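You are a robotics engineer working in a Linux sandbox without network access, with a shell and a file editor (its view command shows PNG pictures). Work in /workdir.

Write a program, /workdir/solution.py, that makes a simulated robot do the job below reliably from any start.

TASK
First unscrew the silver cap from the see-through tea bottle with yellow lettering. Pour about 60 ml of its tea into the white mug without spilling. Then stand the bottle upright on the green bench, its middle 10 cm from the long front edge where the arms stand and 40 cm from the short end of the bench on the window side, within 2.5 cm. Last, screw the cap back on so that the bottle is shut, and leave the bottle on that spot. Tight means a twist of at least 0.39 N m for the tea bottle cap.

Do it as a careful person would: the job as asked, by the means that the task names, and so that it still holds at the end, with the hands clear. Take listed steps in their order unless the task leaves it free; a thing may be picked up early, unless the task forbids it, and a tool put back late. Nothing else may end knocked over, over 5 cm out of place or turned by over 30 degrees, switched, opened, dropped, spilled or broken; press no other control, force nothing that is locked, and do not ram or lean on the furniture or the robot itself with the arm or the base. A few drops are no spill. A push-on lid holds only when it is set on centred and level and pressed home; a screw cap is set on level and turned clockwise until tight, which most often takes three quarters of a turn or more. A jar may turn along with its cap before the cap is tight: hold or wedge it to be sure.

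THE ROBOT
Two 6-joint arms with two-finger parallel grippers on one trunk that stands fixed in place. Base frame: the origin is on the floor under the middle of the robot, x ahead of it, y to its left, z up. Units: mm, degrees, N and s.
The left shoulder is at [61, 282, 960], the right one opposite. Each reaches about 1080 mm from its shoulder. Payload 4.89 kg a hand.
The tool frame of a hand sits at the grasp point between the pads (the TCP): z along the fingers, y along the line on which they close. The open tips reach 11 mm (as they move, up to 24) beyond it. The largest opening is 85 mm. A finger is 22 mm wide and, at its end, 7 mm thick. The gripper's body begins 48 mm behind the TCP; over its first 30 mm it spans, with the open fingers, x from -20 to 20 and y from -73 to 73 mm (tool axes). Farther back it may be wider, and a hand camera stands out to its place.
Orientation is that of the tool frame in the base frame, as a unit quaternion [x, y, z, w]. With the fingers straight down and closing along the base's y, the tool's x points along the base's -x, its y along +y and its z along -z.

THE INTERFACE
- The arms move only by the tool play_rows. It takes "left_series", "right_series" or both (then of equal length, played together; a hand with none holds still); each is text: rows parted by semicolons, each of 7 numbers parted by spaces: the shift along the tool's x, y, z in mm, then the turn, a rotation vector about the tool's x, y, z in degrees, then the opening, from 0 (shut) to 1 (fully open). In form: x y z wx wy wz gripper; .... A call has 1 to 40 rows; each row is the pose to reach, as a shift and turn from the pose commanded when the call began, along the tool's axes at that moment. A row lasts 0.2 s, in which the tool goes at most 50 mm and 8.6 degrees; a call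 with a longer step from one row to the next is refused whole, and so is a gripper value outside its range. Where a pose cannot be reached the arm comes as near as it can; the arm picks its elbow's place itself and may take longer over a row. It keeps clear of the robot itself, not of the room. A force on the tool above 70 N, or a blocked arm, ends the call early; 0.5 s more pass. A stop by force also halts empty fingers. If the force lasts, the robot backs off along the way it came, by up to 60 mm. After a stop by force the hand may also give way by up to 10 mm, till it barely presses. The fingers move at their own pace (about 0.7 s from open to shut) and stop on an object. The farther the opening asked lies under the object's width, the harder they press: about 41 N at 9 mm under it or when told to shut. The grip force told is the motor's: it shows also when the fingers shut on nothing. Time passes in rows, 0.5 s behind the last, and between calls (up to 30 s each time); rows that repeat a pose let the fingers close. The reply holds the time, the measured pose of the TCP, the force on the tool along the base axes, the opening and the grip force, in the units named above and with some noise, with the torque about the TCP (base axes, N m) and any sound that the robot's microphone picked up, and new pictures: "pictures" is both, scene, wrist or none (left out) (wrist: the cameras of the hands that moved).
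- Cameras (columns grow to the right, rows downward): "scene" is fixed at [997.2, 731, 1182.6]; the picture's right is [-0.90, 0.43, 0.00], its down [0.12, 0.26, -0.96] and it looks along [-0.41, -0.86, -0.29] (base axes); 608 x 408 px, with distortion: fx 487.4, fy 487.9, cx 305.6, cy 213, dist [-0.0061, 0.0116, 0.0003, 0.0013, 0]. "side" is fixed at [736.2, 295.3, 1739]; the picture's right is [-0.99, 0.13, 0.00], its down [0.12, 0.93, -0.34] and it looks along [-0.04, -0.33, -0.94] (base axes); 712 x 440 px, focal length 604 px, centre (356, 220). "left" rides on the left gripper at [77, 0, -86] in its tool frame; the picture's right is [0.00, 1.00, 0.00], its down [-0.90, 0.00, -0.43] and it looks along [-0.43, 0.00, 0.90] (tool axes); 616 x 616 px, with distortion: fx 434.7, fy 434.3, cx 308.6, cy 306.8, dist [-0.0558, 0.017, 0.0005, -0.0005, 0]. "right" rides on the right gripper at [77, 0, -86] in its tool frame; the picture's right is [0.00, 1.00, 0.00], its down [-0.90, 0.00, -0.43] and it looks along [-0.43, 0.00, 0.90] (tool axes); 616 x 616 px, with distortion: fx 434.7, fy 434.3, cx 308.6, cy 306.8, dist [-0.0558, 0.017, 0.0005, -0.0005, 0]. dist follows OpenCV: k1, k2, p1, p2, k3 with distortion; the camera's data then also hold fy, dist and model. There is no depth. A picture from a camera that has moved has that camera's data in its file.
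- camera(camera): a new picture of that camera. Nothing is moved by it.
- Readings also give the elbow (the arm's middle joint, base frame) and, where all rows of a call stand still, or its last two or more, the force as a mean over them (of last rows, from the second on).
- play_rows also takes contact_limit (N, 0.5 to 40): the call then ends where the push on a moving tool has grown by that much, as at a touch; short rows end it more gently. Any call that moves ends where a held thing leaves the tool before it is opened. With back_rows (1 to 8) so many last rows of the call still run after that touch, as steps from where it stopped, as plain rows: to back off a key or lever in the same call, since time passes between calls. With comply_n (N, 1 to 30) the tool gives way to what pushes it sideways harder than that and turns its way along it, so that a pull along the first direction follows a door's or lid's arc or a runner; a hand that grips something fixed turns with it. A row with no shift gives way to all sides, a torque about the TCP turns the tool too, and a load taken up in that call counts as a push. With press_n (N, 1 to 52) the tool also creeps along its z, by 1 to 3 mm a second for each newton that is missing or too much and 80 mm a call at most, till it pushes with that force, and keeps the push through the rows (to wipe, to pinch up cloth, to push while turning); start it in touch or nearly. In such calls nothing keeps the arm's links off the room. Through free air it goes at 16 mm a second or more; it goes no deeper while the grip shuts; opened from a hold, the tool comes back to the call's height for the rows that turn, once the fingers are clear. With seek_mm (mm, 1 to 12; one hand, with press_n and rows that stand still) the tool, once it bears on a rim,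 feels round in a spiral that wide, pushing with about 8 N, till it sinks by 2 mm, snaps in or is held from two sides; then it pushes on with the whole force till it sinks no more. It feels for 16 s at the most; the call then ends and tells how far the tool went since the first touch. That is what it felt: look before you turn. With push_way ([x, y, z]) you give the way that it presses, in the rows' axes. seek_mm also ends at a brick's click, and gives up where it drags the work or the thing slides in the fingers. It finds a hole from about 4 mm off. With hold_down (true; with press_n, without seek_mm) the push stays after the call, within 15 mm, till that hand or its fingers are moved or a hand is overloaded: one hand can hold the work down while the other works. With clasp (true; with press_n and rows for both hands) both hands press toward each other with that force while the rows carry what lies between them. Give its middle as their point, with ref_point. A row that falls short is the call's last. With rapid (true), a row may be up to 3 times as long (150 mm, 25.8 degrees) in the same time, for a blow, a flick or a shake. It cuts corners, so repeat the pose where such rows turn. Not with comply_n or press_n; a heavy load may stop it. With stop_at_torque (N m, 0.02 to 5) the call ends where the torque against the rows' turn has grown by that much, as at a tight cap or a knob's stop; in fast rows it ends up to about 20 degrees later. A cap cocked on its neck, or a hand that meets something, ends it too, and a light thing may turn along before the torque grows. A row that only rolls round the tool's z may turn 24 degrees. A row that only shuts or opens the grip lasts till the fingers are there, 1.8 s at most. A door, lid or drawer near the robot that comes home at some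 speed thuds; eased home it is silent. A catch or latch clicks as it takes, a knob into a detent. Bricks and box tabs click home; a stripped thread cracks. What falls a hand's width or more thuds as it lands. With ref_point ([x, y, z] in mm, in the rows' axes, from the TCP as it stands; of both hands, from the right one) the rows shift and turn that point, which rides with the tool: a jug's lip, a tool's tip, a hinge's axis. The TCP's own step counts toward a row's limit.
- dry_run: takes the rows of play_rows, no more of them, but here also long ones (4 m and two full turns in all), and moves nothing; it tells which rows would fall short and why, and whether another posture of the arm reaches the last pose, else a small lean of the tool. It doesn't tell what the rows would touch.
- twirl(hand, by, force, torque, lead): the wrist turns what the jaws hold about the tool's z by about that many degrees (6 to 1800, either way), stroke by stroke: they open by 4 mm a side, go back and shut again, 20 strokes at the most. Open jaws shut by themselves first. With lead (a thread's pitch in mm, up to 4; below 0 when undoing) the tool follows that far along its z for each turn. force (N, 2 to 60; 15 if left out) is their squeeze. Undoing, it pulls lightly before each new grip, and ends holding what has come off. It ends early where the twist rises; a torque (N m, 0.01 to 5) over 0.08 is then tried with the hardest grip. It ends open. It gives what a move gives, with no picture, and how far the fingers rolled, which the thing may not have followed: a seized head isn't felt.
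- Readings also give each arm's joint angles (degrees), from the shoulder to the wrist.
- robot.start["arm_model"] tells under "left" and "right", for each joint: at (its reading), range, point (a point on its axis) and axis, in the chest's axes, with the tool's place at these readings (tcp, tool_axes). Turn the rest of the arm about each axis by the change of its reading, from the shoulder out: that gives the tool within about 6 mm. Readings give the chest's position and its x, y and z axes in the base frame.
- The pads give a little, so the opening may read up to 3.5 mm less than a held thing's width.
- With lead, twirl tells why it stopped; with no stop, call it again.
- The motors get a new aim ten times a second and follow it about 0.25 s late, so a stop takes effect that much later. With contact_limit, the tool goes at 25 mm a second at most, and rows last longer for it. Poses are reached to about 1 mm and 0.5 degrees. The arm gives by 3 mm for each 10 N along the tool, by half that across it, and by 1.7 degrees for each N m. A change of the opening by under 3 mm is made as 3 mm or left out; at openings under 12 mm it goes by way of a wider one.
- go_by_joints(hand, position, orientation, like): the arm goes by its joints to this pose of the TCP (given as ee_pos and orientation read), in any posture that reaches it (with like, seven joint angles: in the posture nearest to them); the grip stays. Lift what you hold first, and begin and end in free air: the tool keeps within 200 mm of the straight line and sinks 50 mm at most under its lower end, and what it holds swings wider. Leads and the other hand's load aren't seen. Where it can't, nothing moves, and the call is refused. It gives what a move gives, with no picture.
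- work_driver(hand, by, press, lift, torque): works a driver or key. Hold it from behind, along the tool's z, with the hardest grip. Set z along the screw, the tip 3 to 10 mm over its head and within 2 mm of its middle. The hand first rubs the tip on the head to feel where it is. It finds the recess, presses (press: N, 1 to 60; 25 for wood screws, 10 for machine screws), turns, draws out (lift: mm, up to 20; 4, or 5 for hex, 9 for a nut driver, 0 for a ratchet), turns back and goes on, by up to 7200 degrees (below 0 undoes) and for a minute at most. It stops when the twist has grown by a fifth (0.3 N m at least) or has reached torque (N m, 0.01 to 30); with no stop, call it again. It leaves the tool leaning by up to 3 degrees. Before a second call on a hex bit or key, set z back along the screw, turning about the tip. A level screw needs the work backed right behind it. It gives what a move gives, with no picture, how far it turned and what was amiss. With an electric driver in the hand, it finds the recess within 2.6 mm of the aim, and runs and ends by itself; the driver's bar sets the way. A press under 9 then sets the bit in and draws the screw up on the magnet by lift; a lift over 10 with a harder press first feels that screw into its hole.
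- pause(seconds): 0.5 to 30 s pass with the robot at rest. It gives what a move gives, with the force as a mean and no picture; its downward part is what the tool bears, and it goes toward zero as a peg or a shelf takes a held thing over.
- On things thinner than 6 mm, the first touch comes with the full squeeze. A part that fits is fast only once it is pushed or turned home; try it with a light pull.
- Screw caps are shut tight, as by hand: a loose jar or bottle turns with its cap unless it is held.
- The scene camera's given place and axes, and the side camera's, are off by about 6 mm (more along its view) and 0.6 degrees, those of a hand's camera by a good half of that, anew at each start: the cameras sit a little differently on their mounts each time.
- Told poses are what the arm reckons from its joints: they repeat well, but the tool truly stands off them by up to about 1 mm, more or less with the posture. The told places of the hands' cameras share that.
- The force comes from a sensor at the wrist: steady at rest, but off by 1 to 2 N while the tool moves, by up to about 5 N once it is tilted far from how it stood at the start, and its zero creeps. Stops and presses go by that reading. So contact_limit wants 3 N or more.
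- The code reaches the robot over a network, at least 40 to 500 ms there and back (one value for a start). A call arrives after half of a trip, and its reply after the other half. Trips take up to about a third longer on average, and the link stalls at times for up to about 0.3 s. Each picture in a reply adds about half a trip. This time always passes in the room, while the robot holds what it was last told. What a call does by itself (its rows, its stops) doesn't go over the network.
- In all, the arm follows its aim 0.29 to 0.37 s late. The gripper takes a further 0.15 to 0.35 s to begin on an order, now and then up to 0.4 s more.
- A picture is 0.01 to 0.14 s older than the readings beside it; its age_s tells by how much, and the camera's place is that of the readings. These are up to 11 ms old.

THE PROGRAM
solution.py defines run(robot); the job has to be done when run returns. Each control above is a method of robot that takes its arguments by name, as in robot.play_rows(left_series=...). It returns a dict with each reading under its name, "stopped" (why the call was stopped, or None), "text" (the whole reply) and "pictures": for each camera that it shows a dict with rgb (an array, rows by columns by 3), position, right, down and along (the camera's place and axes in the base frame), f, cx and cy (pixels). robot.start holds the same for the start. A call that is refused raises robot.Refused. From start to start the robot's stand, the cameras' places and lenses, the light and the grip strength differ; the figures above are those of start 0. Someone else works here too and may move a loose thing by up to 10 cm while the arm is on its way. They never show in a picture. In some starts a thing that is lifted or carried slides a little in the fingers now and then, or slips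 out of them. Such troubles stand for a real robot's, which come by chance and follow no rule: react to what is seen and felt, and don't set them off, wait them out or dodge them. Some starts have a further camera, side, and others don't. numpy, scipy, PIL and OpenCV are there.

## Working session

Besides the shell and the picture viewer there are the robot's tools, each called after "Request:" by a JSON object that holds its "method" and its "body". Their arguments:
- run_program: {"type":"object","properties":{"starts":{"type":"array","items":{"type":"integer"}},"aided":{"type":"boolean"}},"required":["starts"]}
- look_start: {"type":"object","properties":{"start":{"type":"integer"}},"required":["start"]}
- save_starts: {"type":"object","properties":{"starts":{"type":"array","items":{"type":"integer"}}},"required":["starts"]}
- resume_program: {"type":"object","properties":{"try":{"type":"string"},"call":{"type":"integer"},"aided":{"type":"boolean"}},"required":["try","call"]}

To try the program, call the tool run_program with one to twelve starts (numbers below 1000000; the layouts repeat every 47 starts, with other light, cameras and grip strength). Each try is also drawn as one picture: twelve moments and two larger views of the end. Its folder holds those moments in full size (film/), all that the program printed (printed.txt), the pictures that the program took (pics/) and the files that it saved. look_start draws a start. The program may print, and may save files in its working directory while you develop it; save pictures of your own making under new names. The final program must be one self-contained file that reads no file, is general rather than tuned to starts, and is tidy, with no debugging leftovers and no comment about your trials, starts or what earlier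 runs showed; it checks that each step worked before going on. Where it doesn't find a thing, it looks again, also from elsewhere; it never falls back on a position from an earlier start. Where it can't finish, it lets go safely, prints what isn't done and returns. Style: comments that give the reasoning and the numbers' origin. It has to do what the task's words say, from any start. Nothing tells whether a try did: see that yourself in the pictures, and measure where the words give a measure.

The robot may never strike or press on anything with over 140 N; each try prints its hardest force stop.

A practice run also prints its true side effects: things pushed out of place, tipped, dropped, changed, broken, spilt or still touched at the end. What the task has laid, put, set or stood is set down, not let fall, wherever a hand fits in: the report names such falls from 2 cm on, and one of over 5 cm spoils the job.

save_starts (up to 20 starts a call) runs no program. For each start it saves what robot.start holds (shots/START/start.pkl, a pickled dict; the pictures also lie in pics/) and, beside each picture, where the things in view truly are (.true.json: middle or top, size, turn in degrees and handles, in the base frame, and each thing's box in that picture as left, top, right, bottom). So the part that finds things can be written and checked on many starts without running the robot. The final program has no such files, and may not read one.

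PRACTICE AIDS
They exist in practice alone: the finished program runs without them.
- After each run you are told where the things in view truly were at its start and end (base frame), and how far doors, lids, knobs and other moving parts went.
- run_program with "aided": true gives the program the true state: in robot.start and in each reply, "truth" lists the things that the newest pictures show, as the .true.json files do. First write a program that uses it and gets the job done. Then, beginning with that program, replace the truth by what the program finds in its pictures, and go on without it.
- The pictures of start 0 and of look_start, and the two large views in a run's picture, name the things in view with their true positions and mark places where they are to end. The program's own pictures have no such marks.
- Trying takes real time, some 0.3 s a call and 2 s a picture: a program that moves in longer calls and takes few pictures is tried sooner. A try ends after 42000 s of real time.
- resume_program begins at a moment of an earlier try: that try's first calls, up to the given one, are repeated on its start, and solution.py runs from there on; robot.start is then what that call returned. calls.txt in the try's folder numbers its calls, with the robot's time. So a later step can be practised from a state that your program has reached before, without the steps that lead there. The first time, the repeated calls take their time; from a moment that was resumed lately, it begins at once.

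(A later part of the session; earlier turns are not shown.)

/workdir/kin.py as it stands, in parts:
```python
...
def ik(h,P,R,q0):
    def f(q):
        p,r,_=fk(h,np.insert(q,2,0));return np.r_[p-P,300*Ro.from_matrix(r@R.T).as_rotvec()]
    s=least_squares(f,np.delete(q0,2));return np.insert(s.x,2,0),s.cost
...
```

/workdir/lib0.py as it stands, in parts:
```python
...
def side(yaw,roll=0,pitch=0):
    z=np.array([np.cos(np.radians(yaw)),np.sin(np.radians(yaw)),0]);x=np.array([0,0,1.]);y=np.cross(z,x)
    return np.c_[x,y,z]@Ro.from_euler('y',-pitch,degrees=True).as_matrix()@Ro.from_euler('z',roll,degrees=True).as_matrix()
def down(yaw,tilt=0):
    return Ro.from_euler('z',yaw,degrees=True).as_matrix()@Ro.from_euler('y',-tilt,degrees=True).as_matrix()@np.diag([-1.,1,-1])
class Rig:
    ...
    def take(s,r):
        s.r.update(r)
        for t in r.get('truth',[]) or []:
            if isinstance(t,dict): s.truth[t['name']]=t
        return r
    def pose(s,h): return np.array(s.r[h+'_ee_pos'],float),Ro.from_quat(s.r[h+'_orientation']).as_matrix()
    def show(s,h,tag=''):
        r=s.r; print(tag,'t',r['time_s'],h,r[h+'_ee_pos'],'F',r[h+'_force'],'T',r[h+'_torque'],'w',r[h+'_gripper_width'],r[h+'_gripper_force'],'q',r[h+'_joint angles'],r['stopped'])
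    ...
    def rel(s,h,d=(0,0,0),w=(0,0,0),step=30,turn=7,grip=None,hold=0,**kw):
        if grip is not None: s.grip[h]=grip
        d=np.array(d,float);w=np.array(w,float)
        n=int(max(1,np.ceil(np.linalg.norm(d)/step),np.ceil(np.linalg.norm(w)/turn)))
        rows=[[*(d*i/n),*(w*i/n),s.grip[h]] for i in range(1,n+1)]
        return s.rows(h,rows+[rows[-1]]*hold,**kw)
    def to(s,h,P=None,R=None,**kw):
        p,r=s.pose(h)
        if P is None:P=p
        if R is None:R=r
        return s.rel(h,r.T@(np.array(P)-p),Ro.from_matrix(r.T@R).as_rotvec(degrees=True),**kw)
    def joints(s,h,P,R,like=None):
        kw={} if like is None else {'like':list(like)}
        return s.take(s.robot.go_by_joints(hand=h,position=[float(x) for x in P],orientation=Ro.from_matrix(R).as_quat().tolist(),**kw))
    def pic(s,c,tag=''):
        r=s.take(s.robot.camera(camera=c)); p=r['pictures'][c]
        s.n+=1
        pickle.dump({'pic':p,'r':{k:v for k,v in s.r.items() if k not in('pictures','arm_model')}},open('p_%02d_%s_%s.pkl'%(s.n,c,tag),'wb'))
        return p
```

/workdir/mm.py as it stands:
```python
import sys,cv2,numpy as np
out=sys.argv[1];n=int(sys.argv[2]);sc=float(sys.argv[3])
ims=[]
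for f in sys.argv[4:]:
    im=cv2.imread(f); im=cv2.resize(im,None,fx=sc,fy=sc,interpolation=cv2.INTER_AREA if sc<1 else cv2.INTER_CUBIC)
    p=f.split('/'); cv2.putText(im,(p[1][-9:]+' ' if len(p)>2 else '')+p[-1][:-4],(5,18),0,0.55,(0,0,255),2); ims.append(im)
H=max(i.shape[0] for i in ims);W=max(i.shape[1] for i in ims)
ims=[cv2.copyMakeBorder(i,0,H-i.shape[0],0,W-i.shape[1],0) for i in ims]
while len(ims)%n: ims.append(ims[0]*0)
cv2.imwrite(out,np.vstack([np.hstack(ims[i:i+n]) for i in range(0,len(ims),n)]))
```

```bash
cd /workdir; cut -c1-130 runs/005_start0/printed.txt | head -22; ls runs/005_start0/pics; tail -3 runs/005_start0/calls.txt; P=runs/005_start0/pics; python3 mm.py v/a.png 3 1 $(ls $P/*_right.png | tail -3)
```

```text
 t 54.3 left [740.0, 29.2, 943.9] F [0.5, 0.0, 0.0] T [-0.01, 0.08, -0.01] w 85.0 0.1 q [20.0, 43.2, 0.0, 59.1, 102.1, 89.9, 140.0
 t 57.9 left [740.0, 29.9, 941.3] F [0.6, 0.0, -0.3] T [-0.01, 0.08, -0.01] w 85.0 0.2 q [20.1, 43.0, 0.0, 59.9, 103.1, 90.2, -150
 t 60.3 left [739.9, 29.4, 941.4] F [0.3, -0.5, -0.1] T [0.04, 0.03, 0.01] w 76.8 40.4 q [20.1, 43.0, 0.0, 60.0, 103.2, 90.1, -150
 t 62.0 left [740.0, 29.4, 941.8] F [0.9, -0.7, -4.6] T [0.06, 0.03, -0.01] w 76.8 40.5 q [20.1, 43.0, 0.0, 59.9, 103.1, 90.1, -15
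200 t 64.2 left [740.3, 29.1, 942.3] F [0.5, 0.1, -5.4] T [-0.04, 0.03, -0.08] w 76.8 40.0 q [20.1, 43.0, 0.0, 59.7, 102.8, 90.2, 
220 t 66.4 left [740.4, 29.0, 942.7] F [0.5, -0.1, -6.0] T [0.01, 0.06, -0.09] w 76.8 40.1 q [20.1, 43.1, 0.0, 59.4, 102.6, 90.2, 
240 t 68.5 left [740.7, 29.2, 943.1] F [0.2, -0.1, -6.2] T [-0.01, 0.01, -0.06] w 76.8 39.9 q [20.1, 43.2, 0.0, 59.3, 102.4, 90.2,
260 t 70.7 left [740.8, 29.1, 943.4] F [0.1, -0.3, -6.4] T [0.05, 0.0, -0.07] w 76.8 40.5 q [20.1, 43.3, 0.0, 59.1, 102.2, 90.2, -
280 t 72.9 left [740.8, 29.2, 945.0] F [0.3, 0.0, -0.5] T [-0.02, 0.03, -0.01] w 76.8 39.8 q [20.1, 43.1, 0.0, 59.2, 102.3, 90.2, 
300 t 75.1 left [740.4, 29.0, 945.3] F [0.4, -0.1, -0.3] T [0.0, 0.05, -0.03] w 76.8 40.3 q [20.1, 43.1, 0.0, 59.1, 102.2, 90.1, -
320 t 77.3 left [740.4, 28.9, 945.2] F [-0.2, 0.1, -0.2] T [-0.03, -0.03, -0.01] w 77.2 40.1 q [20.1, 43.1, 0.0, 59.0, 102.1, 90.1
340 t 79.4 left [740.6, 29.1, 946.3] F [-0.2, -0.2, -0.2] T [0.02, -0.03, -0.03] w 77.2 39.8 q [20.1, 43.1, 0.0, 58.9, 101.9, 90.1
360 t 81.6 left [740.6, 29.1, 946.1] F [0.2, 0.2, -0.7] T [0.0, 0.01, -0.02] w 77.2 39.8 q [20.1, 43.1, 0.0, 58.9, 101.9, 90.0, 30
380 t 83.8 left [740.3, 29.0, 946.7] F [0.3, -0.1, -0.5] T [0.06, 0.04, 0.0] w 77.2 39.8 q [20.0, 43.1, 0.0, 58.8, 101.8, 90.0, 49
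400 t 85.9 left [740.3, 29.1, 946.6] F [-0.1, 0.4, -0.6] T [0.0, -0.02, -0.01] w 77.2 40.1 q [20.0, 43.1, 0.0, 58.8, 101.8, 89.9, 
420 t 88.1 left [740.2, 29.1, 947.7] F [0.4, 0.2, -0.2] T [-0.02, 0.07, -0.01] w 77.2 39.8 q [20.1, 42.9, 0.0, 59.1, 102.1, 90.2, 
440 t 90.3 left [740.1, 29.4, 947.5] F [0.4, -0.3, -0.4] T [0.04, 0.06, -0.03] w 77.2 39.3 q [20.1, 43.0, 0.0, 59.0, 101.9, 90.2, 
460 t 92.5 left [740.1, 29.3, 947.9] F [0.2, 0.0, -0.6] T [-0.01, 0.03, -0.01] w 77.2 39.8 q [20.1, 43.0, 0.0, 58.8, 101.7, 90.1, 
 t 95.6 left [740.2, 29.3, 956.0] F [0.2, 0.1, -0.3] T [-0.01, 0.03, -0.03] w 77.2 39.0 q [20.1, 42.8, 0.0, 58.1, 100.7, 90.1, 129
 t 99.1 left [739.8, 29.1, 985.5] F [0.3, -0.3, -0.4] T [0.03, 0.04, -0.01] w 77.2 39.6 q [20.1, 42.0, 0.0, 55.0, 96.9, 90.1, 129.
{'name': 'tea bottle cap', 'centre': [740.0, 29.0, 977.0], 'size': [78.0, 78.0, 18.0], 'yaw': 9.0, 'tilt': 0, 'foot_top_z': [967.0
 t 105.3 left [739.8, 29.1, 985.5] F [0.2, 0.1, -0.9] T [-0.02, 0.02, -0.01] w 77.2 40.5 q [20.1, 42.0, 0.0, 55.0, 96.9, 90.1, 129
048_scene.json
048_scene.png
073_right.json
073_right.png
076_right.json
076_right.png
078_right.json
078_right.png
079_left.json
079_left.png
080_scene.json
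080_scene.png
66 110.9 s pause
67 116.5 s pause
68 122.1 s pause
```

View /workdir/v/a.png

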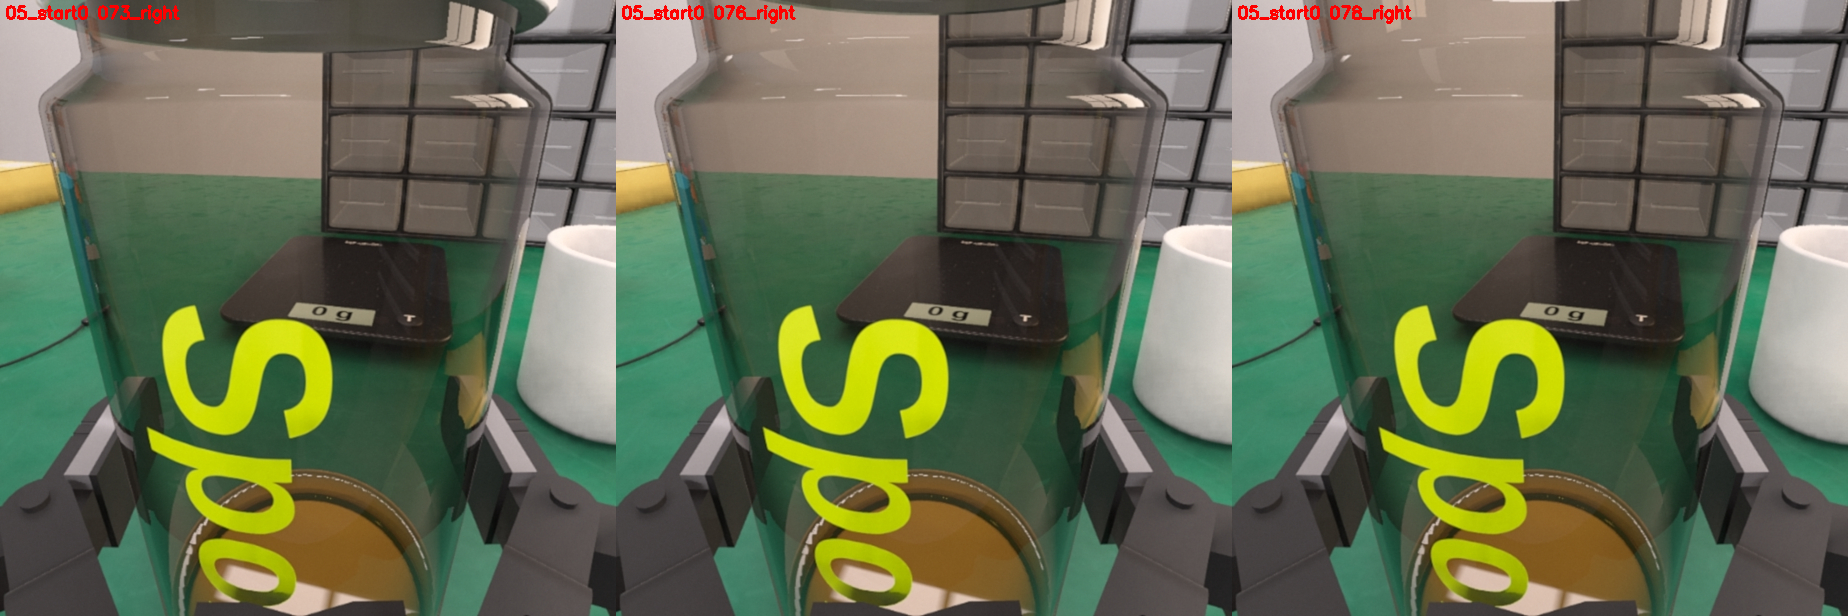

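```bash
cd /workdir; cat >> lib0.py <<'EOF'
CAMP=np.array([77.,0,-86]); CAMR=np.array([[0,1,0],[-0.9025,0,-0.4306],[-0.4306,0,0.9025]]).T
def look_pose(C,T,up):
    a=np.array(T,float)-C; a/=np.linalg.norm(a); r=np.cross(a,up); r/=np.linalg.norm(r); d=np.cross(a,r)
    R=Ro.from_matrix(np.c_[r,d,a]@CAMR.T).as_matrix()
    return C-R@CAMP,R
def weigh(g,h,s=4):
    r=g.take(g.robot.pause(seconds=s)); print('  weigh',r['time_s'],r[h+'_mean force']); return r
def path(g,h,poses,**kw):
    p,r=g.pose(h)
    rows=[[*(r.T@(P-p)),*Ro.from_matrix(r.T@R).as_rotvec(degrees=True),g.grip[h]] for P,R in poses]
    return g.rows(h,rows,**kw)
EOF
cat > e3.py <<'EOF'
def run(robot):
    g=Rig(robot); g.grip={'left':0,'right':0}
    g.to('left',[820,215,985],down(-20),turn=8); g.show('left')
    g.to('left',[820,215,795]); g.show('left')
    g.to('left',[820,215,770],step=2,contact_limit=4); g.show('left')
    g.rel('left',grip=1,hold=2); g.to('left',[820,215,1050]); g.show('left')
    M=np.array([890,-118,855.])
    P,R=look_pose(M+[-45,65,200],M-[0,0,60],[-0.6,0.8,0]); print(P,R)
    print(robot.dry_run(left_series=' '.join(map(str,[*(g.pose('left')[1].T@(P-g.pose('left')[0])),*Ro.from_matrix(g.pose('left')[1].T@R).as_rotvec(degrees=True),1])))['text'])
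    g.to('right',[740,30,870],step=8); 
    for i in range(6): weigh(g,'right',5)
    g.to('right',[740,-200,990],side(15),step=20); weigh(g,'right')
    g.to('right',[740,30,870],side(15),step=20); weigh(g,'right');weigh(g,'right')
    g.to('right',[740,-200,990],side(15),step=20); weigh(g,'right')
    def pour_pose(th,h):
        R=side(15,-th); lip=np.array([100.,-36,0]); return M+[0,-8,h]-R@lip,R
    g.to('right',*pour_pose(40,100),step=20,turn=4); g.show('right')
    g.to('left',P,R); g.show('left'); g.pic('left','m')
    g.to('right',*pour_pose(72,45),step=8,turn=3); g.show('right'); weigh(g,'right'); g.pic('left','72'); g.pic('right','72')
    for th in (78,80,82,83,84,85,86,87,88):
        g.to('right',*pour_pose(th,30),step=3,turn=0.5); 
        R=g.pose('right')[1]; print(th,np.degrees(np.arccos(R[2,0]))); 
        g.pic('left',th); weigh(g,'right',4); weigh(g,'right',4); g.pic('left',th)
        if th in(84,87): g.pic('scene',th); g.pic('right',th)
    print(g.truth['mug'],g.truth['tea bottle'])
    g.to('right',*pour_pose(72,45),step=8,turn=3); weigh(g,'right');g.pic('left','72')
    g.to('right',*pour_pose(40,100),step=20,turn=4)
    g.to('right',[740,-200,990],side(15),step=20); weigh(g,'right');g.pic('left','end')
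    g.to('right',[740,30,870],side(15),step=20); weigh(g,'right');weigh(g,'right'); g.pic('right','end')
EOF
cat lib0.py e3.py > solution.py
```

```text
(no output)
```

Request:
{"method": "resume_program", "body": {"try": "005_start0", "call": 68, "aided": true}}

```text
start 0: the program ran to its end; ended at 344 s after 87 calls; force stops 0; side effects: spilled 18 ml or g; spilled 15 ml, which were soaked up; bottle is still touched; something was spilt; picture: runs/006_start0/film.png
truly, at the start (base frame, mm): tea bottle middle [740.0, 30.0, 850.0], turned -90.0 degrees; mug middle [890.0, -118.0, 807.0], turned -90.0 degrees; right bench end top [780.0, 90.0, 760.0], turned -90.0 degrees; tea bottle cap middle [740.0, 30.0, 933.0], turned -90.0 degrees; power bank middle [705.0, 320.0, 771.0], turned -98.0 degrees; microfibre cloth middle [779.0, -178.0, 763.0], its own corners [[720.0, -115.0, 765.0], [719.0, -231.0, 765.0], [834.0, -240.0, 763.0], [836.0, -123.0, 763.0]], 100% lying open; used blue glove middle [817.0, 420.0, 813.0]; earphone middle [743.0, 412.0, 767.0], turned -85.0 degrees
truly, at the end (base frame, mm): tea bottle middle [738.0, 28.0, 852.0], turned -86.0 degrees; mug middle [890.0, -118.0, 807.0], turned -90.0 degrees; right bench end top [780.0, 90.0, 760.0], turned -90.0 degrees; parts scale tare button middle [934.0, 5.0, 779.0], slid to -0.0 (shut 0.0, open 2.0); tea bottle cap middle [820.0, 216.0, 769.0], turned -121.0 degrees; microfibre cloth middle [779.0, -178.0, 763.0], its own corners [[720.0, -115.0, 765.0], [719.0, -231.0, 765.0], [834.0, -240.0, 763.0], [836.0, -123.0, 763.0]], 100% lying open; parts scale middle [1020.0, 60.0, 769.0], turned -90.0 degrees; earphone jack middle [916.0, 250.0, 763.0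], turned -90.0 degrees; power bank middle [705.0, 320.0, 771.0], turned -98.0 degrees; earphone cord middle [811.0, 312.0, 761.0]; parts scoop middle [1010.0, -200.0, 776.0], turned 0.0 degrees; used blue glove middle [817.0, 420.0, 813.0]; teal scrap pail middle [814.0, 424.0, 813.0], turned -90.0 degrees; top left parts cabinet drawer middle [1280.0, 75.0, 1008.0], slid to 0.0 (shut 0.0, open 125.0); second left parts cabinet drawer middle [1280.0, 75.0, 935.0], slid to 0.0 (shut 0.0, open 125.0); top second parts cabinet drawer middle [1280.0, -22.0, 1008.0], slid to 0.0 (shut 0.0, open 125.0)
truly, parts that move: parts scale tare button slides from 0 (shut) to 2 (open) mm: -0 at the start, -0 to -0 on the way, -0 at the end; second right parts cabinet drawer slides from 0 (shut) to 125 (open) mm: 0 at the start, 0 to 0 on the way, 0 at the end; third right parts cabinet drawer slides from 0 (shut) to 125 (open) mm: 0 at the start, 0 to 0 on the way, 0 at the end; second third parts cabinet drawer slides from 0 (shut) to 125 (open) mm: 0 at the start, 0 to 0 on the way, 0 at the end; third third parts cabinet drawer slides from 0 (shut) to 125 (open) mm: 0 at the start, 0 to 0 on the way, 0 at the end; bottom right parts cabinet drawer slides from 0 (shut) to 125 (open) mm: 0 at the start, 0 to 0 on the way, 0 at the end; top right parts cabinet drawer slides from 0 (shut) to 125 (open) mm: 0 at the start, 0 to 0 on the way, 0 at the end; top second parts cabinet drawer slides from 0 (shut) to 125 (open) mm: 0 at the start, 0 to 0 on the way, 0 at the end
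e now lies on the row's line, as far along as the tool got
 t 136.0 left [819.4, 214.9, 1049.7] F [0.1, 0.1, -0.9] T [-0.03, 0.0, -0.01] w 85.0 0.0 q [5.3, 41.9, 0.0, 45.8, 87.6, 89.9, -14.7] None
[ 882.07 -104.28  958.45] [[-0.59  0.8  -0.1 ]
 [ 0.79  0.6   0.11]
 [ 0.15 -0.01 -0.99]]
left hand would fall short: row 1 (row 1: joint 3 at its end (1 is at the shoulder); short by 194.0 mm and 20.0 degrees; no clear posture reaches the last pose from here)
  weigh 143.3 [-3.51, 2.01, 1.69]
  weigh 148.9 [-3.53, 1.98, 1.67]
  weigh 154.6 [-3.52, 1.98, 1.61]
  weigh 160.2 [-3.51, 1.92, 1.6]
  weigh 165.8 [-3.49, 1.93, 1.58]
  weigh 171.4 [-3.48, 1.95, 1.57]
  weigh 179.5 [-3.56, 2.36, 2.05]
  weigh 187.4 [-2.86, -0.84, 6.91]
  weigh 192.1 [-2.9, -0.67, 6.81]
  weigh 200.0 [-3.62, 1.92, 2.06]
 t 203.0 right [914.3, -214.9, 902.2] F [-3.3, 1.9, 2.2] T [-0.16, 0.61, -0.31] w 81.5 39.0 q [0.8, 47.8, 0.0, 80.7, 38.8, -75.9, -39.5] None
 t 205.0 left [845.7, 78.8, 1010.5] F [-0.1, 0.0, -0.7] T [-0.01, 0.02, -0.01] w 85.0 0.0 q [14.9, 67.3, 0.0, 2.7, 66.9, 91.6, -19.0] None
 t 208.1 right [917.5, -228.6, 903.5] F [-3.8, 1.4, 1.5] T [-0.13, 0.52, -0.25] w 81.5 39.7 q [-0.5, 47.7, 0.0, 80.5, 38.3, -74.6, -71.9] None
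  weigh 212.8 [-3.77, 1.53, 1.5]
78 78.16326917958274
  weigh 221.2 [-3.44, 1.86, 2.14]
  weigh 225.9 [-3.44, 1.83, 2.12]
80 79.87371282545838
  weigh 232.4 [-3.35, 1.3, 1.49]
  weigh 237.0 [-3.34, 1.33, 1.48]
82 81.94376655768068
  weigh 243.7 [-3.16, 1.71, 1.72]
  weigh 248.3 [-3.2, 1.73, 1.7]
83 83.12293186299556
  weigh 254.7 [-3.33, 1.44, 1.7]
  weigh 259.3 [-3.31, 1.46, 1.69]
84 83.93024073835764
  weigh 265.4 [-3.39, 2.26, 2.04]
  weigh 270.1 [-3.4, 2.26, 2.06]
85 85.31468467933452
  weigh 276.7 [-3.52, 1.9, 1.63]
  weigh 281.4 [-3.5, 1.91, 1.67]
86 85.83493640763116
  weigh 287.5 [-3.22, 1.96, 2.02]
  weigh 292.1 [-3.16, 1.99, 2.1]
87 87.00037168267791
  weigh 298.4 [-3.01, 2.01, 1.93]
  weigh 303.1 [-3.02, 2.03, 2.01]
88 88.00267580586417
  weigh 309.7 [-3.48, 1.81, 2.05]
  weigh 314.3 [-3.44, 1.79, 2.09]
{'name': 'mug', 'centre': [890.0, -118.0, 807.0], 'size': [116.0, 78.0, 95.0], 'yaw': -90.0, 'tilt': 0, 'foot_top_z': [760.0, 855.0], 'handles': [[890.0, -172.0, 815.0]]} {'name': 'tea bottle', 'centre': [920.0, -244.0, 917.0], 'size': [84.0, 84.0, 180.0], 'yaw': -153.0, 'tilt': 88, 'foot_top_z': [864.0, 969.0]}
  weigh 321.1 [-3.14, 2.03, 2.71]
  weigh 331.3 [-3.1, 1.84, 2.04]
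  weigh 339.5 [-1.4, -4.34, 14.52]
  weigh 344.1 [-1.47, -3.82, 14.38]
```

```bash
cd /workdir; cut -c1-330 runs/006_start0/printed.txt | head -8; ls runs/006_start0/ runs/006_start0/pics | grep -v json | tr '\n' ' '
```

```text
 t 126.3 left [819.2, 216.2, 985.1] F [-0.1, -0.4, -0.5] T [0.06, -0.01, -0.02] w 77.2 39.9 q [5.2, 42.3, 0.0, 54.6, 96.7, 89.9, -14.4] None
 t 128.4 left [820.1, 214.0, 794.9] F [0.2, 0.1, -0.2] T [-0.01, 0.04, 0.0] w 77.2 40.5 q [5.3, 51.4, 0.0, 67.2, 118.6, 89.9, -14.7] None
 t 131.3 left [820.5, 215.1, 778.9] F [-0.1, 0.0, 1.0] T [-0.02, -0.01, -0.01] w 77.2 40.0 q [5.3, 52.6, 0.0, 67.5, 120.0, 90.0, -14.8] stopped in row 11 (left hand): the force on the tool changed by as much as was asked; the commanded pose now lies on the row's line, as far along as the tool got
 t 136.0 left [819.4, 214.9, 1049.7] F [0.1, 0.1, -0.9] T [-0.03, 0.0, -0.01] w 85.0 0.0 q [5.3, 41.9, 0.0, 45.8, 87.6, 89.9, -14.7] None
[ 882.07 -104.28  958.45] [[-0.59  0.8  -0.1 ]
 [ 0.79  0.6   0.11]
 [ 0.15 -0.01 -0.99]]
left hand would fall short: row 1 (row 1: joint 3 at its end (1 is at the shoulder); short by 194.0 mm and 20.0 degrees; no clear posture reaches the last pose from here)
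runs/006_start0/: calls.txt film film.png p_01_left_m.pkl p_02_left_72.pkl p_03_right_72.pkl p_04_left_78.pkl p_05_left_78.pkl p_06_left_80.pkl p_07_left_80.pkl p_08_left_82.pkl p_09_left_82.pkl p_10_left_83.pkl p_11_left_83.pkl p_12_left_84.pkl p_13_left_84.pkl p_14_scene_84.pkl p_15_right_84.pkl p_16_left_85.pkl p_17_left_85.pkl p_18_left_86.pkl p_19_left_86.pkl p_20_left_87.pkl p_21_left_87.pkl p_22_scene_87.pkl p_23_right_87.pkl p_24_left_88.pkl p_25_left_88.pkl p_26_left_72.pkl p_27_left_end.pkl p_28_right_end.pkl pics printed.txt solution.py  runs/006_start0/pics: 119_left.png 123_left.png 124_right.png 126_left.png 130_left.png 132_left.png 135_left.png 138_left.png 141_left.png 143_left.png 147_left.png 149_left.png 153_left.png 154_scene.png 155_right.png 157_left.png 160_left.png 162_left.png 166_left.png 168_left.png 172_left.png 173_scene.png 174_right.png 176_left.png 179_left.png 183_left.png 187_left.png 192_right.png 
```

View /workdir/runs/006_start0/film.png

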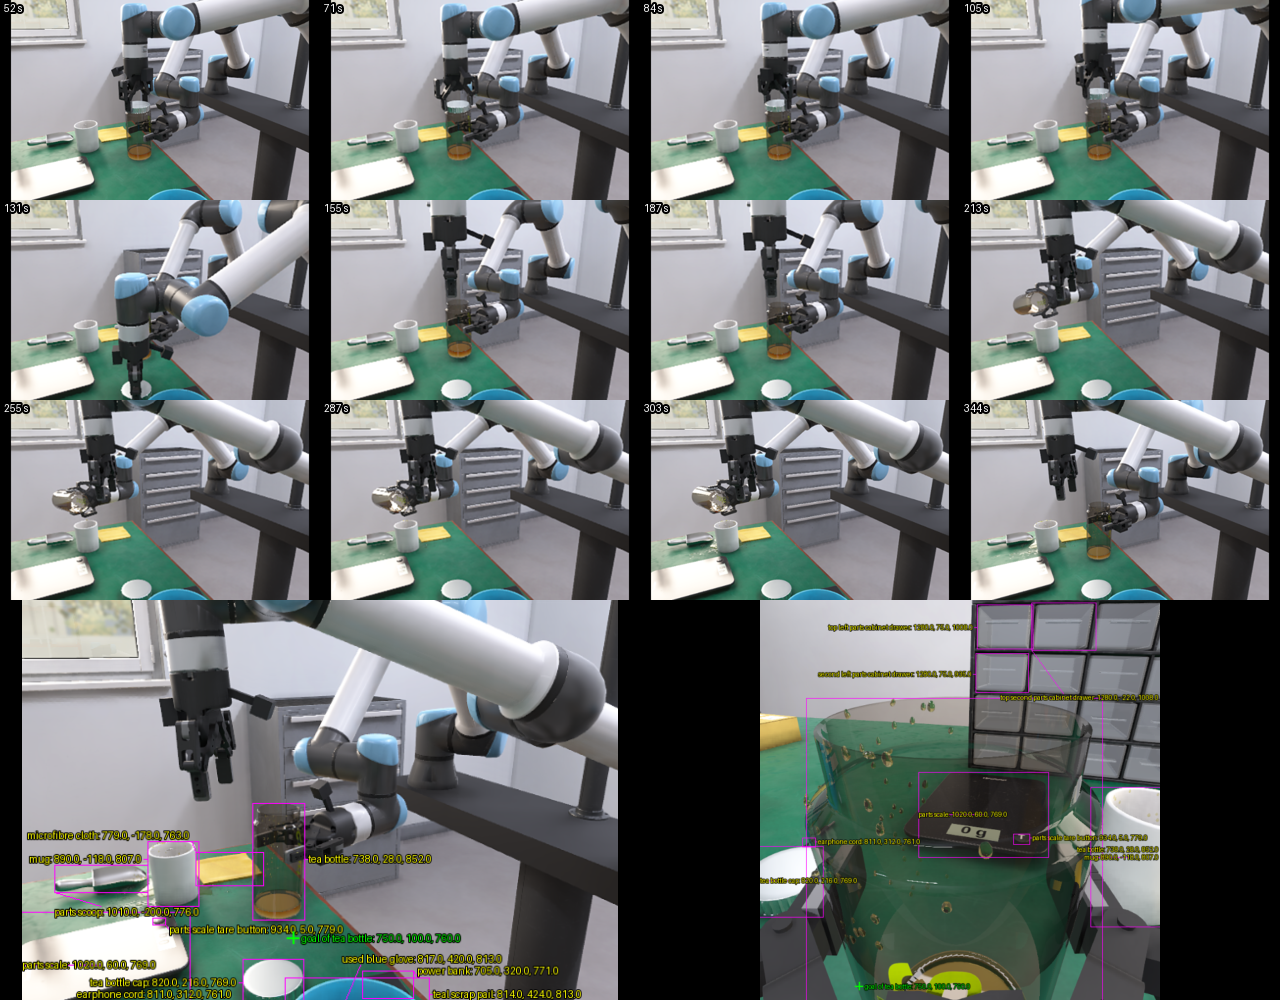

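```bash
cd /workdir; ls runs/006_start0/film; P=runs/006_start0/pics; python3 mm.py v/a.png 3 1 $P/124_right.png $P/155_right.png $P/192_right.png $P/123_left.png $P/153_left.png $P/179_left.png; python3 - <<'EOF'
import cv2,glob,numpy as np
fs=sorted(glob.glob('/workdir/runs/006_start0/film/*.png'))
ims=[cv2.imread(f) for f in fs[3:9]]; print(ims[0].shape)
H,W=ims[0].shape[:2]
cv2.imwrite('/workdir/v/b.png',np.hstack([cv2.resize(i[int(H*.35):int(H*.9),int(W*.1):int(W*.65)],None,fx=330/(W*.55),fy=330/(W*.55),interpolation=cv2.INTER_CUBIC) for i in ims]))
EOF
```

```text
00_52s.png
01_71s.png
02_84s.png
03_105s.png
04_131s.png
05_155s.png
06_187s.png
07_213s.png
08_255s.png
09_287s.png
10_303s.png
11_344s.png
(400, 640, 3)
```

View /workdir/v/a.png

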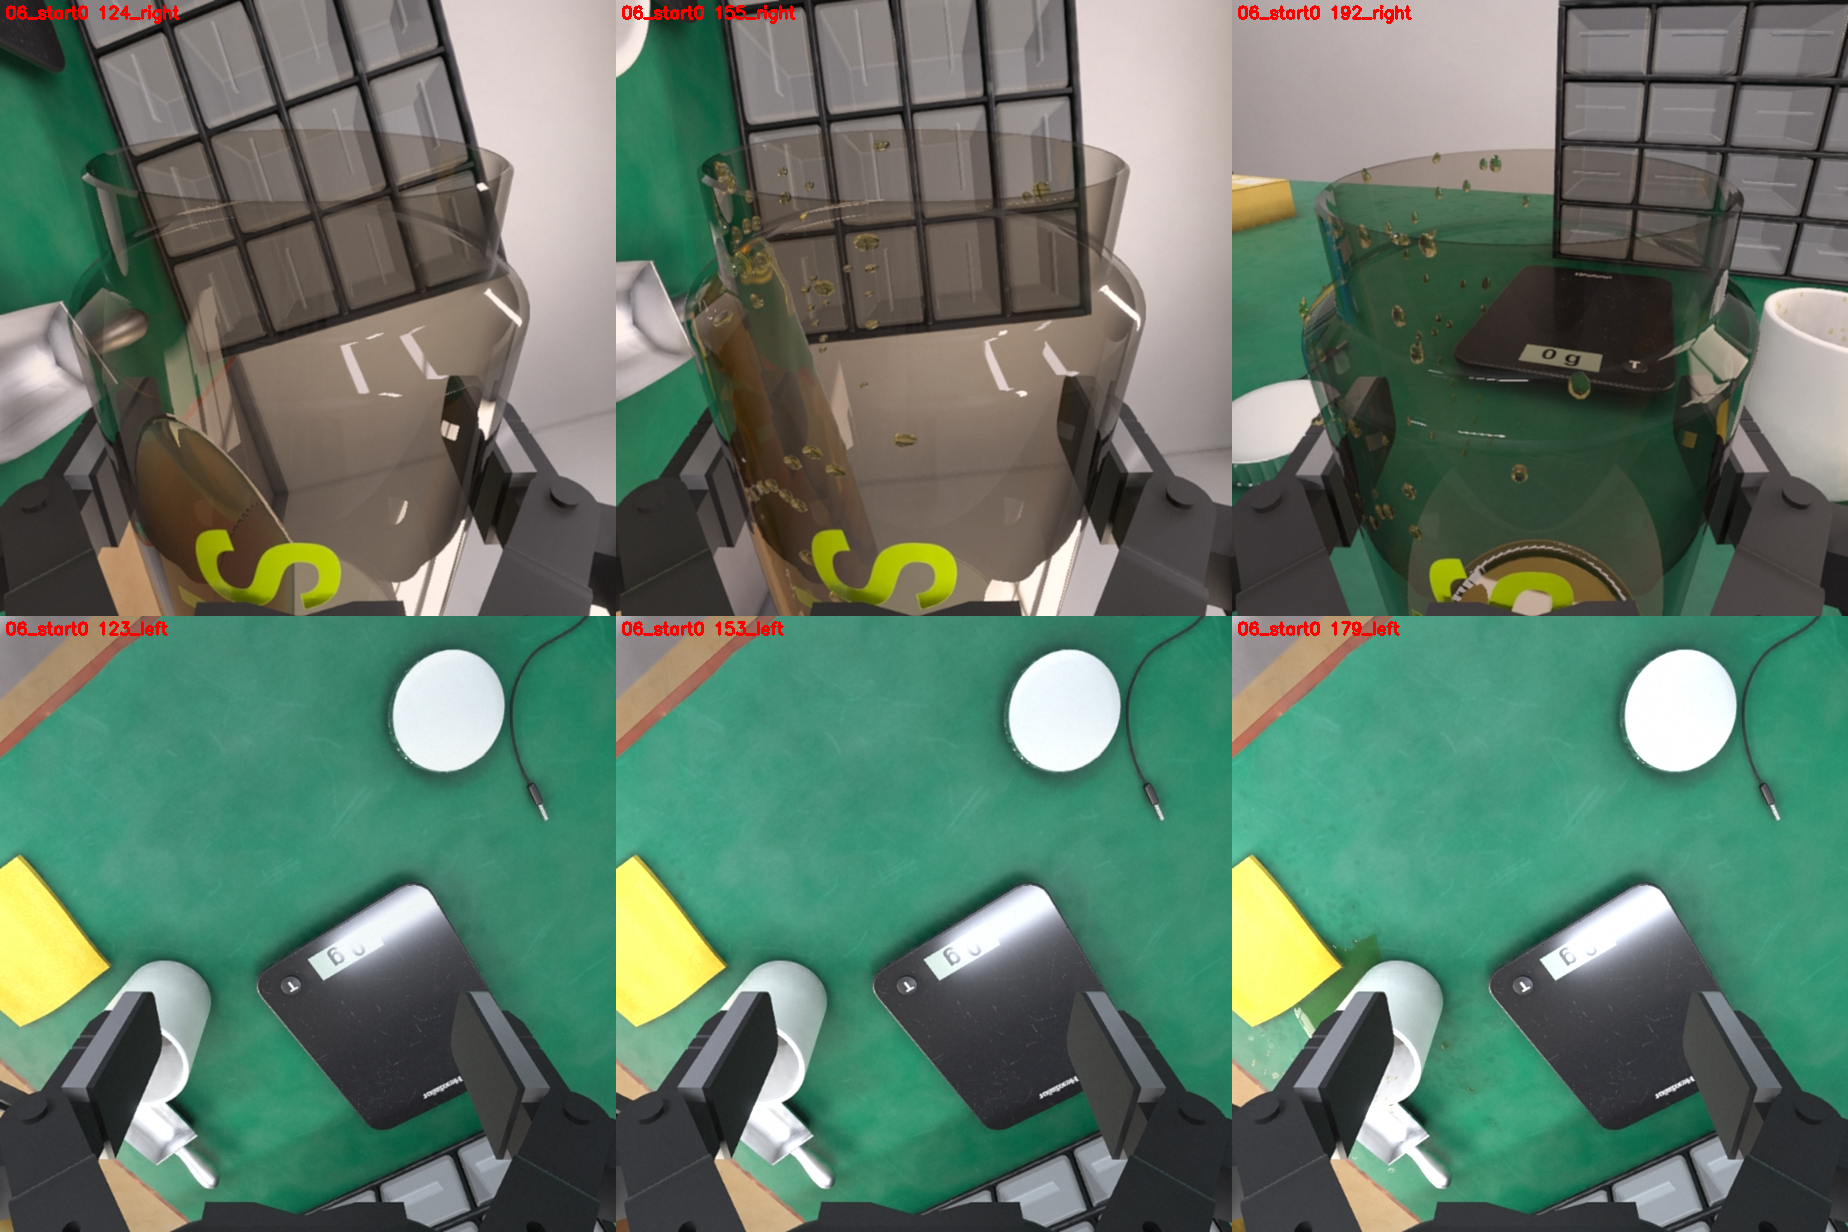

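View /workdir/v/b.png

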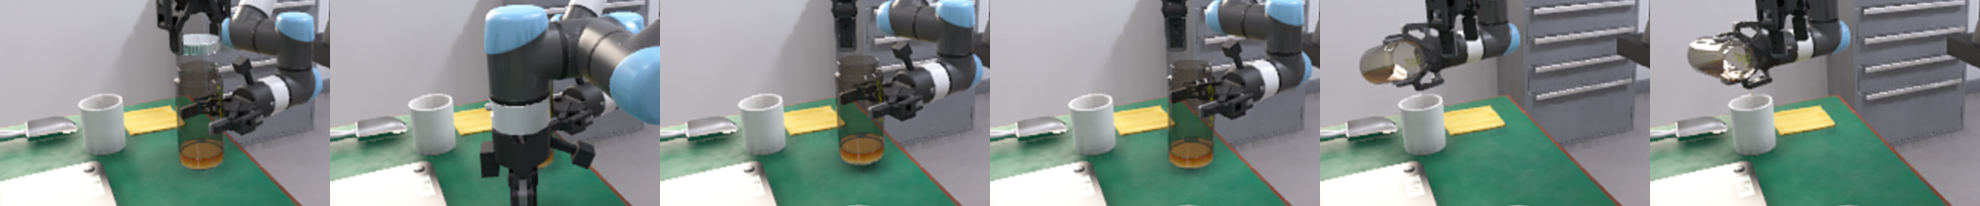

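```bash
cd /workdir; sed -n 68,80p runs/006_start0/calls.txt; cat > e4.py <<'EOF'
def rel(g,tag):
    g.take(g.robot.camera(camera='scene')); p,R=g.pose('right'); t=g.truth['tea bottle']
    print(tag,g.r['time_s'],R.T@(np.array(t['centre'])-p),t['tilt'],t['yaw'],g.r['right_gripper_width'],g.r['right_gripper_force'],g.r['right_force'],g.r['right_torque'])
def run(robot):
    g=Rig(robot); g.grip={'left':1,'right':0}
    rel(g,'start')
    g.to('right',[740,30,870],step=8); rel(g,'lift')
    for i in range(8):
        g.take(robot.pause(seconds=4)); rel(g,'wait')
    for i in range(3):
        g.to('right',[740,-200,990],side(15),step=20); rel(g,'moved')
        g.take(robot.pause(seconds=4)); rel(g,'wait')
        g.to('right',[740,0,950],side(15),step=20); rel(g,'moved')
EOF
cat lib0.py e4.py > solution.py
```

```text
68 122.1 s pause
69 126.3 s play_rows
70 128.4 s play_rows
71 131.3 s play_rows
72 133.3 s play_rows
73 136.0 s play_rows
74 136.1 s dry_run
75 137.7 s play_rows
76 143.3 s pause
77 148.9 s pause
78 154.6 s pause
79 160.2 s pause
80 165.8 s pause
```

Request:
{"method": "resume_program", "body": {"try": "006_start0", "call": 73, "aided": true}}

```text
start 0: the program ran to its end; ended at 210 s after 37 calls; force stops 0; side effects: bottle is still touched; picture: runs/007_start0/film.png
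truly, at the start (base frame, mm): tea bottle middle [740.0, 30.0, 850.0], turned -90.0 degrees; mug middle [890.0, -118.0, 807.0], turned -90.0 degrees; right bench end top [780.0, 90.0, 760.0], turned -90.0 degrees; tea bottle cap middle [740.0, 30.0, 933.0], turned -90.0 degrees; power bank middle [705.0, 320.0, 771.0], turned -98.0 degrees; microfibre cloth middle [779.0, -178.0, 763.0], its own corners [[720.0, -115.0, 765.0], [719.0, -231.0, 765.0], [834.0, -240.0, 763.0], [836.0, -123.0, 763.0]], 100% lying open; used blue glove middle [817.0, 420.0, 813.0]; earphone middle [743.0, 412.0, 767.0], turned -85.0 degrees
truly, at the end (base frame, mm): tea bottle middle [738.0, -1.0, 932.0], turned -86.0 degrees; mug middle [890.0, -118.0, 807.0], turned -90.0 degrees; right bench end top [780.0, 90.0, 760.0], turned -90.0 degrees; parts scale tare button middle [934.0, 5.0, 779.0], slid to -0.0 (shut 0.0, open 2.0); microfibre cloth middle [779.0, -178.0, 763.0], its own corners [[720.0, -115.0, 765.0], [719.0, -231.0, 765.0], [834.0, -240.0, 763.0], [836.0, -123.0, 763.0]], 100% lying open; tea bottle cap middle [820.0, 216.0, 769.0], turned -120.0 degrees; earphone jack middle [916.0, 250.0, 763.0], turned -90.0 degrees; earphone cord middle [811.0, 312.0, 761.0]; used blue glove middle [817.0, 420.0, 813.0]; power bank middle [705.0, 320.0, 771.0], turned -98.0 degrees; teal scrap pail middle [814.0, 424.0, 813.0], turned -90.0 degrees; parts scale middle [1020.0, 60.0, 769.0], turned -90.0 degrees; earphone middle [743.0, 412.0, 767.0], turned -85.0 degrees; parts scoop middle [1010.0, -200.0, 776.0], turned 0.0 degrees; phone middle [756.0, 548.0, 764.0], turned -102.0 degrees
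truly, parts that move: parts scale tare button slides from 0 (shut) to 2 (open) mm: -0 at the start, -0 to -0 on the way, -0 at the end
start 136.3 [ 9.5  -0.16  0.23] 0 -89.0 81.5 39.6 [-3.7, 2.0, 4.0] [-0.28, 0.48, -0.32]
lift 138.0 [-8.    0.26 -0.25] 0 -87.0 81.5 39.3 [-3.8, 2.1, 1.5] [-0.22, 0.5, -0.34]
wait 142.8 [-7.8   0.25 -0.25] 0 -87.0 81.5 39.4 [-3.6, 2.2, 1.5] [-0.23, 0.5, -0.35]
wait 147.6 [-7.8   0.25 -0.25] 0 -87.0 81.5 39.2 [-3.9, 2.1, 1.7] [-0.23, 0.52, -0.35]
wait 152.4 [-7.8   0.25 -0.25] 0 -87.0 81.5 39.7 [-3.8, 2.1, 1.5] [-0.23, 0.49, -0.36]
wait 157.1 [-7.8   0.25 -0.25] 0 -87.0 81.5 39.7 [-4.0, 2.1, 1.5] [-0.22, 0.49, -0.35]
wait 161.9 [-7.7   0.25 -0.25] 0 -87.0 81.5 39.3 [-4.1, 2.2, 1.3] [-0.21, 0.48, -0.39]
wait 166.7 [-7.8   0.25 -0.25] 0 -87.0 81.5 39.2 [-3.9, 2.1, 1.4] [-0.22, 0.48, -0.35]
wait 171.4 [-7.8   0.25 -0.25] 0 -87.0 81.5 38.4 [-4.0, 1.9, 1.3] [-0.23, 0.46, -0.31]
wait 176.2 [-7.8   0.25 -0.25] 0 -87.0 81.5 39.5 [-3.9, 2.0, 1.3] [-0.21, 0.46, -0.34]
moved 179.9 [-8.1   0.74  0.83] 1 -87.0 81.5 39.9 [-3.8, 1.8, 1.6] [-0.21, 0.5, -0.29]
wait 184.7 [-7.9  -0.43  0.4 ] 1 -87.0 81.5 39.4 [-3.5, 1.7, 1.8] [-0.22, 0.55, -0.26]
moved 187.9 [-12.6    0.49  -0.11] 1 -86.0 81.5 38.4 [-3.5, 1.7, 2.4] [-0.24, 0.61, -0.26]
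moved 191.0 [-12.7    0.23  -0.37] 1 -86.0 81.5 39.5 [-3.7, 1.9, 1.6] [-0.23, 0.5, -0.31]
wait 195.8 [-12.6    0.52  -0.45] 1 -86.0 81.5 39.7 [-3.7, 2.0, 1.4] [-0.21, 0.47, -0.33]
moved 199.0 [-12.5    0.47  -0.64] 1 -86.0 81.5 39.2 [-3.7, 1.5, 1.6] [-0.23, 0.49, -0.24]
moved 202.1 [-17.7   -0.02  -1.34] 2 -86.0 81.5 39.6 [-3.6, 1.5, 1.7] [-0.22, 0.51, -0.27]
wait 206.9 [-17.5    0.39  -1.34] 2 -86.0 81.5 39.3 [-3.6, 1.6, 1.5] [-0.22, 0.49, -0.28]
moved 210.1 [-17.4   -0.09  -2.35] 2 -86.0 81.5 40.0 [-3.0, 1.1, 2.5] [-0.27, 0.58, -0.16]
```

```bash
cd /workdir; cat > k3.py <<'EOF'
from kin import *
from lib0 import look_pose
np.set_printoptions(precision=0,suppress=True,linewidth=200)
base=np.array([60,420,0])
for M in ([890,-118,780],[940,-118,780],[1010,-190,780],[800,-68,780]):
  M=np.array(M,float)
  for az in (110,145):
   for rollaz in (-100,-130,100,130,160):
    h=np.array([np.cos(np.radians(az)),np.sin(np.radians(az)),0])
    C=M+310*(np.sin(np.radians(27))*h+[0,0,np.cos(np.radians(27))])
    up=np.array([np.cos(np.radians(az+rollaz)),np.sin(np.radians(az+rollaz)),0])
    P,R=look_pose(C,M+[0,0,30],up)
    q,c=ik('left',P,R,[20,50,0,50,110,90,rollaz]); print(M,az,rollaz,P,q,round(c))
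EOF
python3 k3.py
```

```text
[ 890. -118.  780.] 110 -100 [829. -44. 958.] [  21.   46.    0.   72.  159.   84. -139.] 0
[ 890. -118.  780.] 110 -130 [830. -31. 951.] [  16.   46.    0.   77.  169.   71. -166.] 0
[ 890. -118.  780.] 110 100 [889. -22. 958.] [10. 77.  0. -0. 71. 49. 31.] 217
[ 890. -118.  780.] 110 130 [880. -13. 951.] [ 8. 63.  0. 32. 96. 41. 58.] 0
[ 890. -118.  780.] 110 160 [864.  -9. 945.] [  7.  54.   0.  59. 133.  39. 102.] 0
[ 890. -118.  780.] 145 -100 [798. -93. 958.] [  32.   50.    0.   62.  147.  114. -102.] 0
[ 890. -118.  780.] 145 -130 [791. -81. 951.] [  30.   48.    0.   74.  169.  107. -132.] 0
[ 890. -118.  780.] 145 100 [835. -40. 958.] [ 13.  49.   0.  61. 132.  54.  77.] 0
[ 890. -118.  780.] 145 130 [821. -38. 951.] [ 13.  47.   0.  74. 158.  55. 110.] 0
[ 890. -118.  780.] 145 160 [806. -44. 945.] [ 16.  46.   0.  82. 178.  66. 147.] 0
[ 940. -118.  780.] 110 -100 [879. -44. 958.] [  20.   52.    0.   61.  153.   83. -140.] 0
[ 940. -118.  780.] 110 -130 [880. -31. 951.] [  15.   52.    0.   67.  164.   70. -166.] 0
[ 940. -118.  780.] 110 100 [939. -22. 958.] [ 9. 78.  0. -0. 77. 48. 33.] 1533
[ 940. -118.  780.] 110 130 [930. -13. 951.] [ 7. 80.  0. -0. 82. 41. 59.] 64
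[ 940. -118.  780.] 110 160 [914.  -9. 945.] [  7.  62.   0.  43. 125.  39. 101.] 0
[ 940. -118.  780.] 145 -100 [848. -93. 958.] [  31.   56.    0.   51.  143.  113. -104.] 0
[ 940. -118.  780.] 145 -130 [841. -81. 951.] [  28.   53.    0.   65.  164.  106. -134.] 0
[ 940. -118.  780.] 145 100 [885. -40. 958.] [ 12.  57.   0.  46. 125.  54.  76.] 0
[ 940. -118.  780.] 145 130 [871. -38. 951.] [ 12.  53.   0.  62. 151.  55. 110.] 0
[ 940. -118.  780.] 145 160 [856. -44. 945.] [ 15.  51.   0.  72. 173.  65. 147.] 0
[1010. -190.  780.] 110 -100 [ 949. -116.  958.] [  23.   71.    0.   23.  135.   85. -137.] 0
[1010. -190.  780.] 110 -130 [ 950. -103.  951.] [  19.   68.    0.   35.  149.   72. -164.] 0
[1010. -190.  780.] 110 100 [1009.  -94.  958.] [11. 81.  0. -0. 92. 46. 43.] 7461
[1010. -190.  780.] 110 130 [1000.  -85.  951.] [10. 83.  0. -0. 99. 41. 72.] 3183
[1010. -190.  780.] 110 160 [984. -81. 945.] [ 11.  85.   0.  -0. 113.  40. 109.] 406
[1010. -190.  780.] 145 -100 [ 918. -165.  958.] [  32.   82.    0.   -0.  119.  113. -103.] 154
[1010. -190.  780.] 145 -130 [ 911. -153.  951.] [  30.   71.    0.   29.  146.  107. -132.] 0
[1010. -190.  780.] 145 100 [ 955. -112.  958.] [ 15.  81.   0.  -0. 108.  55.  81.] 249
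[1010. -190.  780.] 145 130 [ 941. -110.  951.] [ 16.  71.   0.  27. 136.  57. 113.] 0
[1010. -190.  780.] 145 160 [ 926. -116.  945.] [ 19.  65.   0.  44. 160.  68. 149.] 0
[800. -68. 780.] 110 -100 [739.   6. 958.] [  20.   34.    0.   94.  169.   83. -140.] 0
[800. -68. 780.] 110 -130 [740.  19. 951.] [  14.   35.    0.   99.  179.   69. -167.] 0
[800. -68. 780.] 110 100 [799.  28. 958.] [ 8. 52.  0. 47. 89. 50. 26.] 0
[800. -68. 780.] 110 130 [790.  37. 951.] [  5.  46.   0.  66. 109.  41.  54.] 0
[800. -68. 780.] 110 160 [774.  41. 945.] [  4.  41.   0.  84. 141.  38.  97.] 0
[800. -68. 780.] 145 -100 [708. -43. 958.] [  33.   38.    0.   86.  158.  114. -101.] 0
[800. -68. 780.] 145 -130 [701. -31. 951.] [  31.   37.    0.   95.  179.  107. -132.] 0
[800. -68. 780.] 145 100 [745.  10. 958.] [ 11.  36.   0.  85. 141.  53.  74.] 0
[800. -68. 780.] 145 130 [731.  12. 951.] [ 11.  35.   0.  96. 166.  54. 108.] 0
[800. -68. 780.] 145 160 [716.   6. 945.] [ 14.  36.   0. 103. 188.  64. 146.] 0
```

```bash
cd /workdir; tail -1 runs/007_start0/calls.txt; cat > e5.py <<'EOF'
def inhand(g):
    g.take(g.robot.camera(camera='scene')); p,R=g.pose('right'); t=g.truth['tea bottle']
    d=R.T@(np.array(t['centre'])-p); print('inhand',d,t['tilt']); return d
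def view(M,az=115,rollaz=-105,dist=330,ang=26):
    h=np.array([np.cos(np.radians(az)),np.sin(np.radians(az)),0])
    C=M+dist*(np.sin(np.radians(ang))*h+[0,0,np.cos(np.radians(ang))])
    up=np.array([np.cos(np.radians(az+rollaz)),np.sin(np.radians(az+rollaz)),0])
    return look_pose(C,M+[0,0,30]-up*40,up)
def run(robot):
    g=Rig(robot); g.grip={'left':1,'right':0}
    M=np.array([890,-118,855.])
    g.to('right',[740,-200,990],side(15),step=20); d=inhand(g); g.pic('right','up')
    P,R=view(M-[0,0,75]); g.joints('left',P,R,[20,50,0,65,155,85,-135]); g.show('left'); g.pic('left','m')
    def pour_pose(th,h):
        R=side(15,-th); lip=d+[90.,-36,0]; return M+[0,-8,h]-R@lip,R
    g.to('right',*pour_pose(50,90),step=20,turn=4); g.show('right'); d=inhand(g)
    g.to('right',*pour_pose(72,45),step=8,turn=3); g.show('right'); d=inhand(g); g.pic('left','72'); g.pic('right','72')
    for th in (80,83,84,85,86,87,88,89,90,91):
        g.to('right',*pour_pose(th,25),step=3,turn=0.5); 
        R=g.pose('right')[1]; print(th,np.degrees(np.arccos(R[2,0])),g.r['time_s']); 
        g.pic('left',th); 
        if th>83:
          for i in range(2):
            weigh(g,'right',3); g.pic('left',th)
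        if th in(86,90): g.pic('scene',th); g.pic('right',th)
    g.to('right',*pour_pose(72,45),step=8,turn=3); weigh(g,'right');g.pic('left','72')
    g.to('right',*pour_pose(40,100),step=20,turn=4)
    g.to('right',[740,-200,990],side(15),step=20); g.pic('left','end'); d=inhand(g)
    g.to('right',[750,100,870-d[0]],side(15),step=20); 
    g.to('right',[750,100,835-d[0]],side(15),step=2,contact_limit=4); g.show('right')
    g.rel('right',grip=1,hold=3); g.rel('right',d=(0,0,-110),step=8); inhand(g)
    p,R=g.pose('right'); g.to('right',[p[0],p[1],840]); g.pic('right','end')
EOF
cat lib0.py e5.py > solution.py
```

```text
110 210.2 s camera
```

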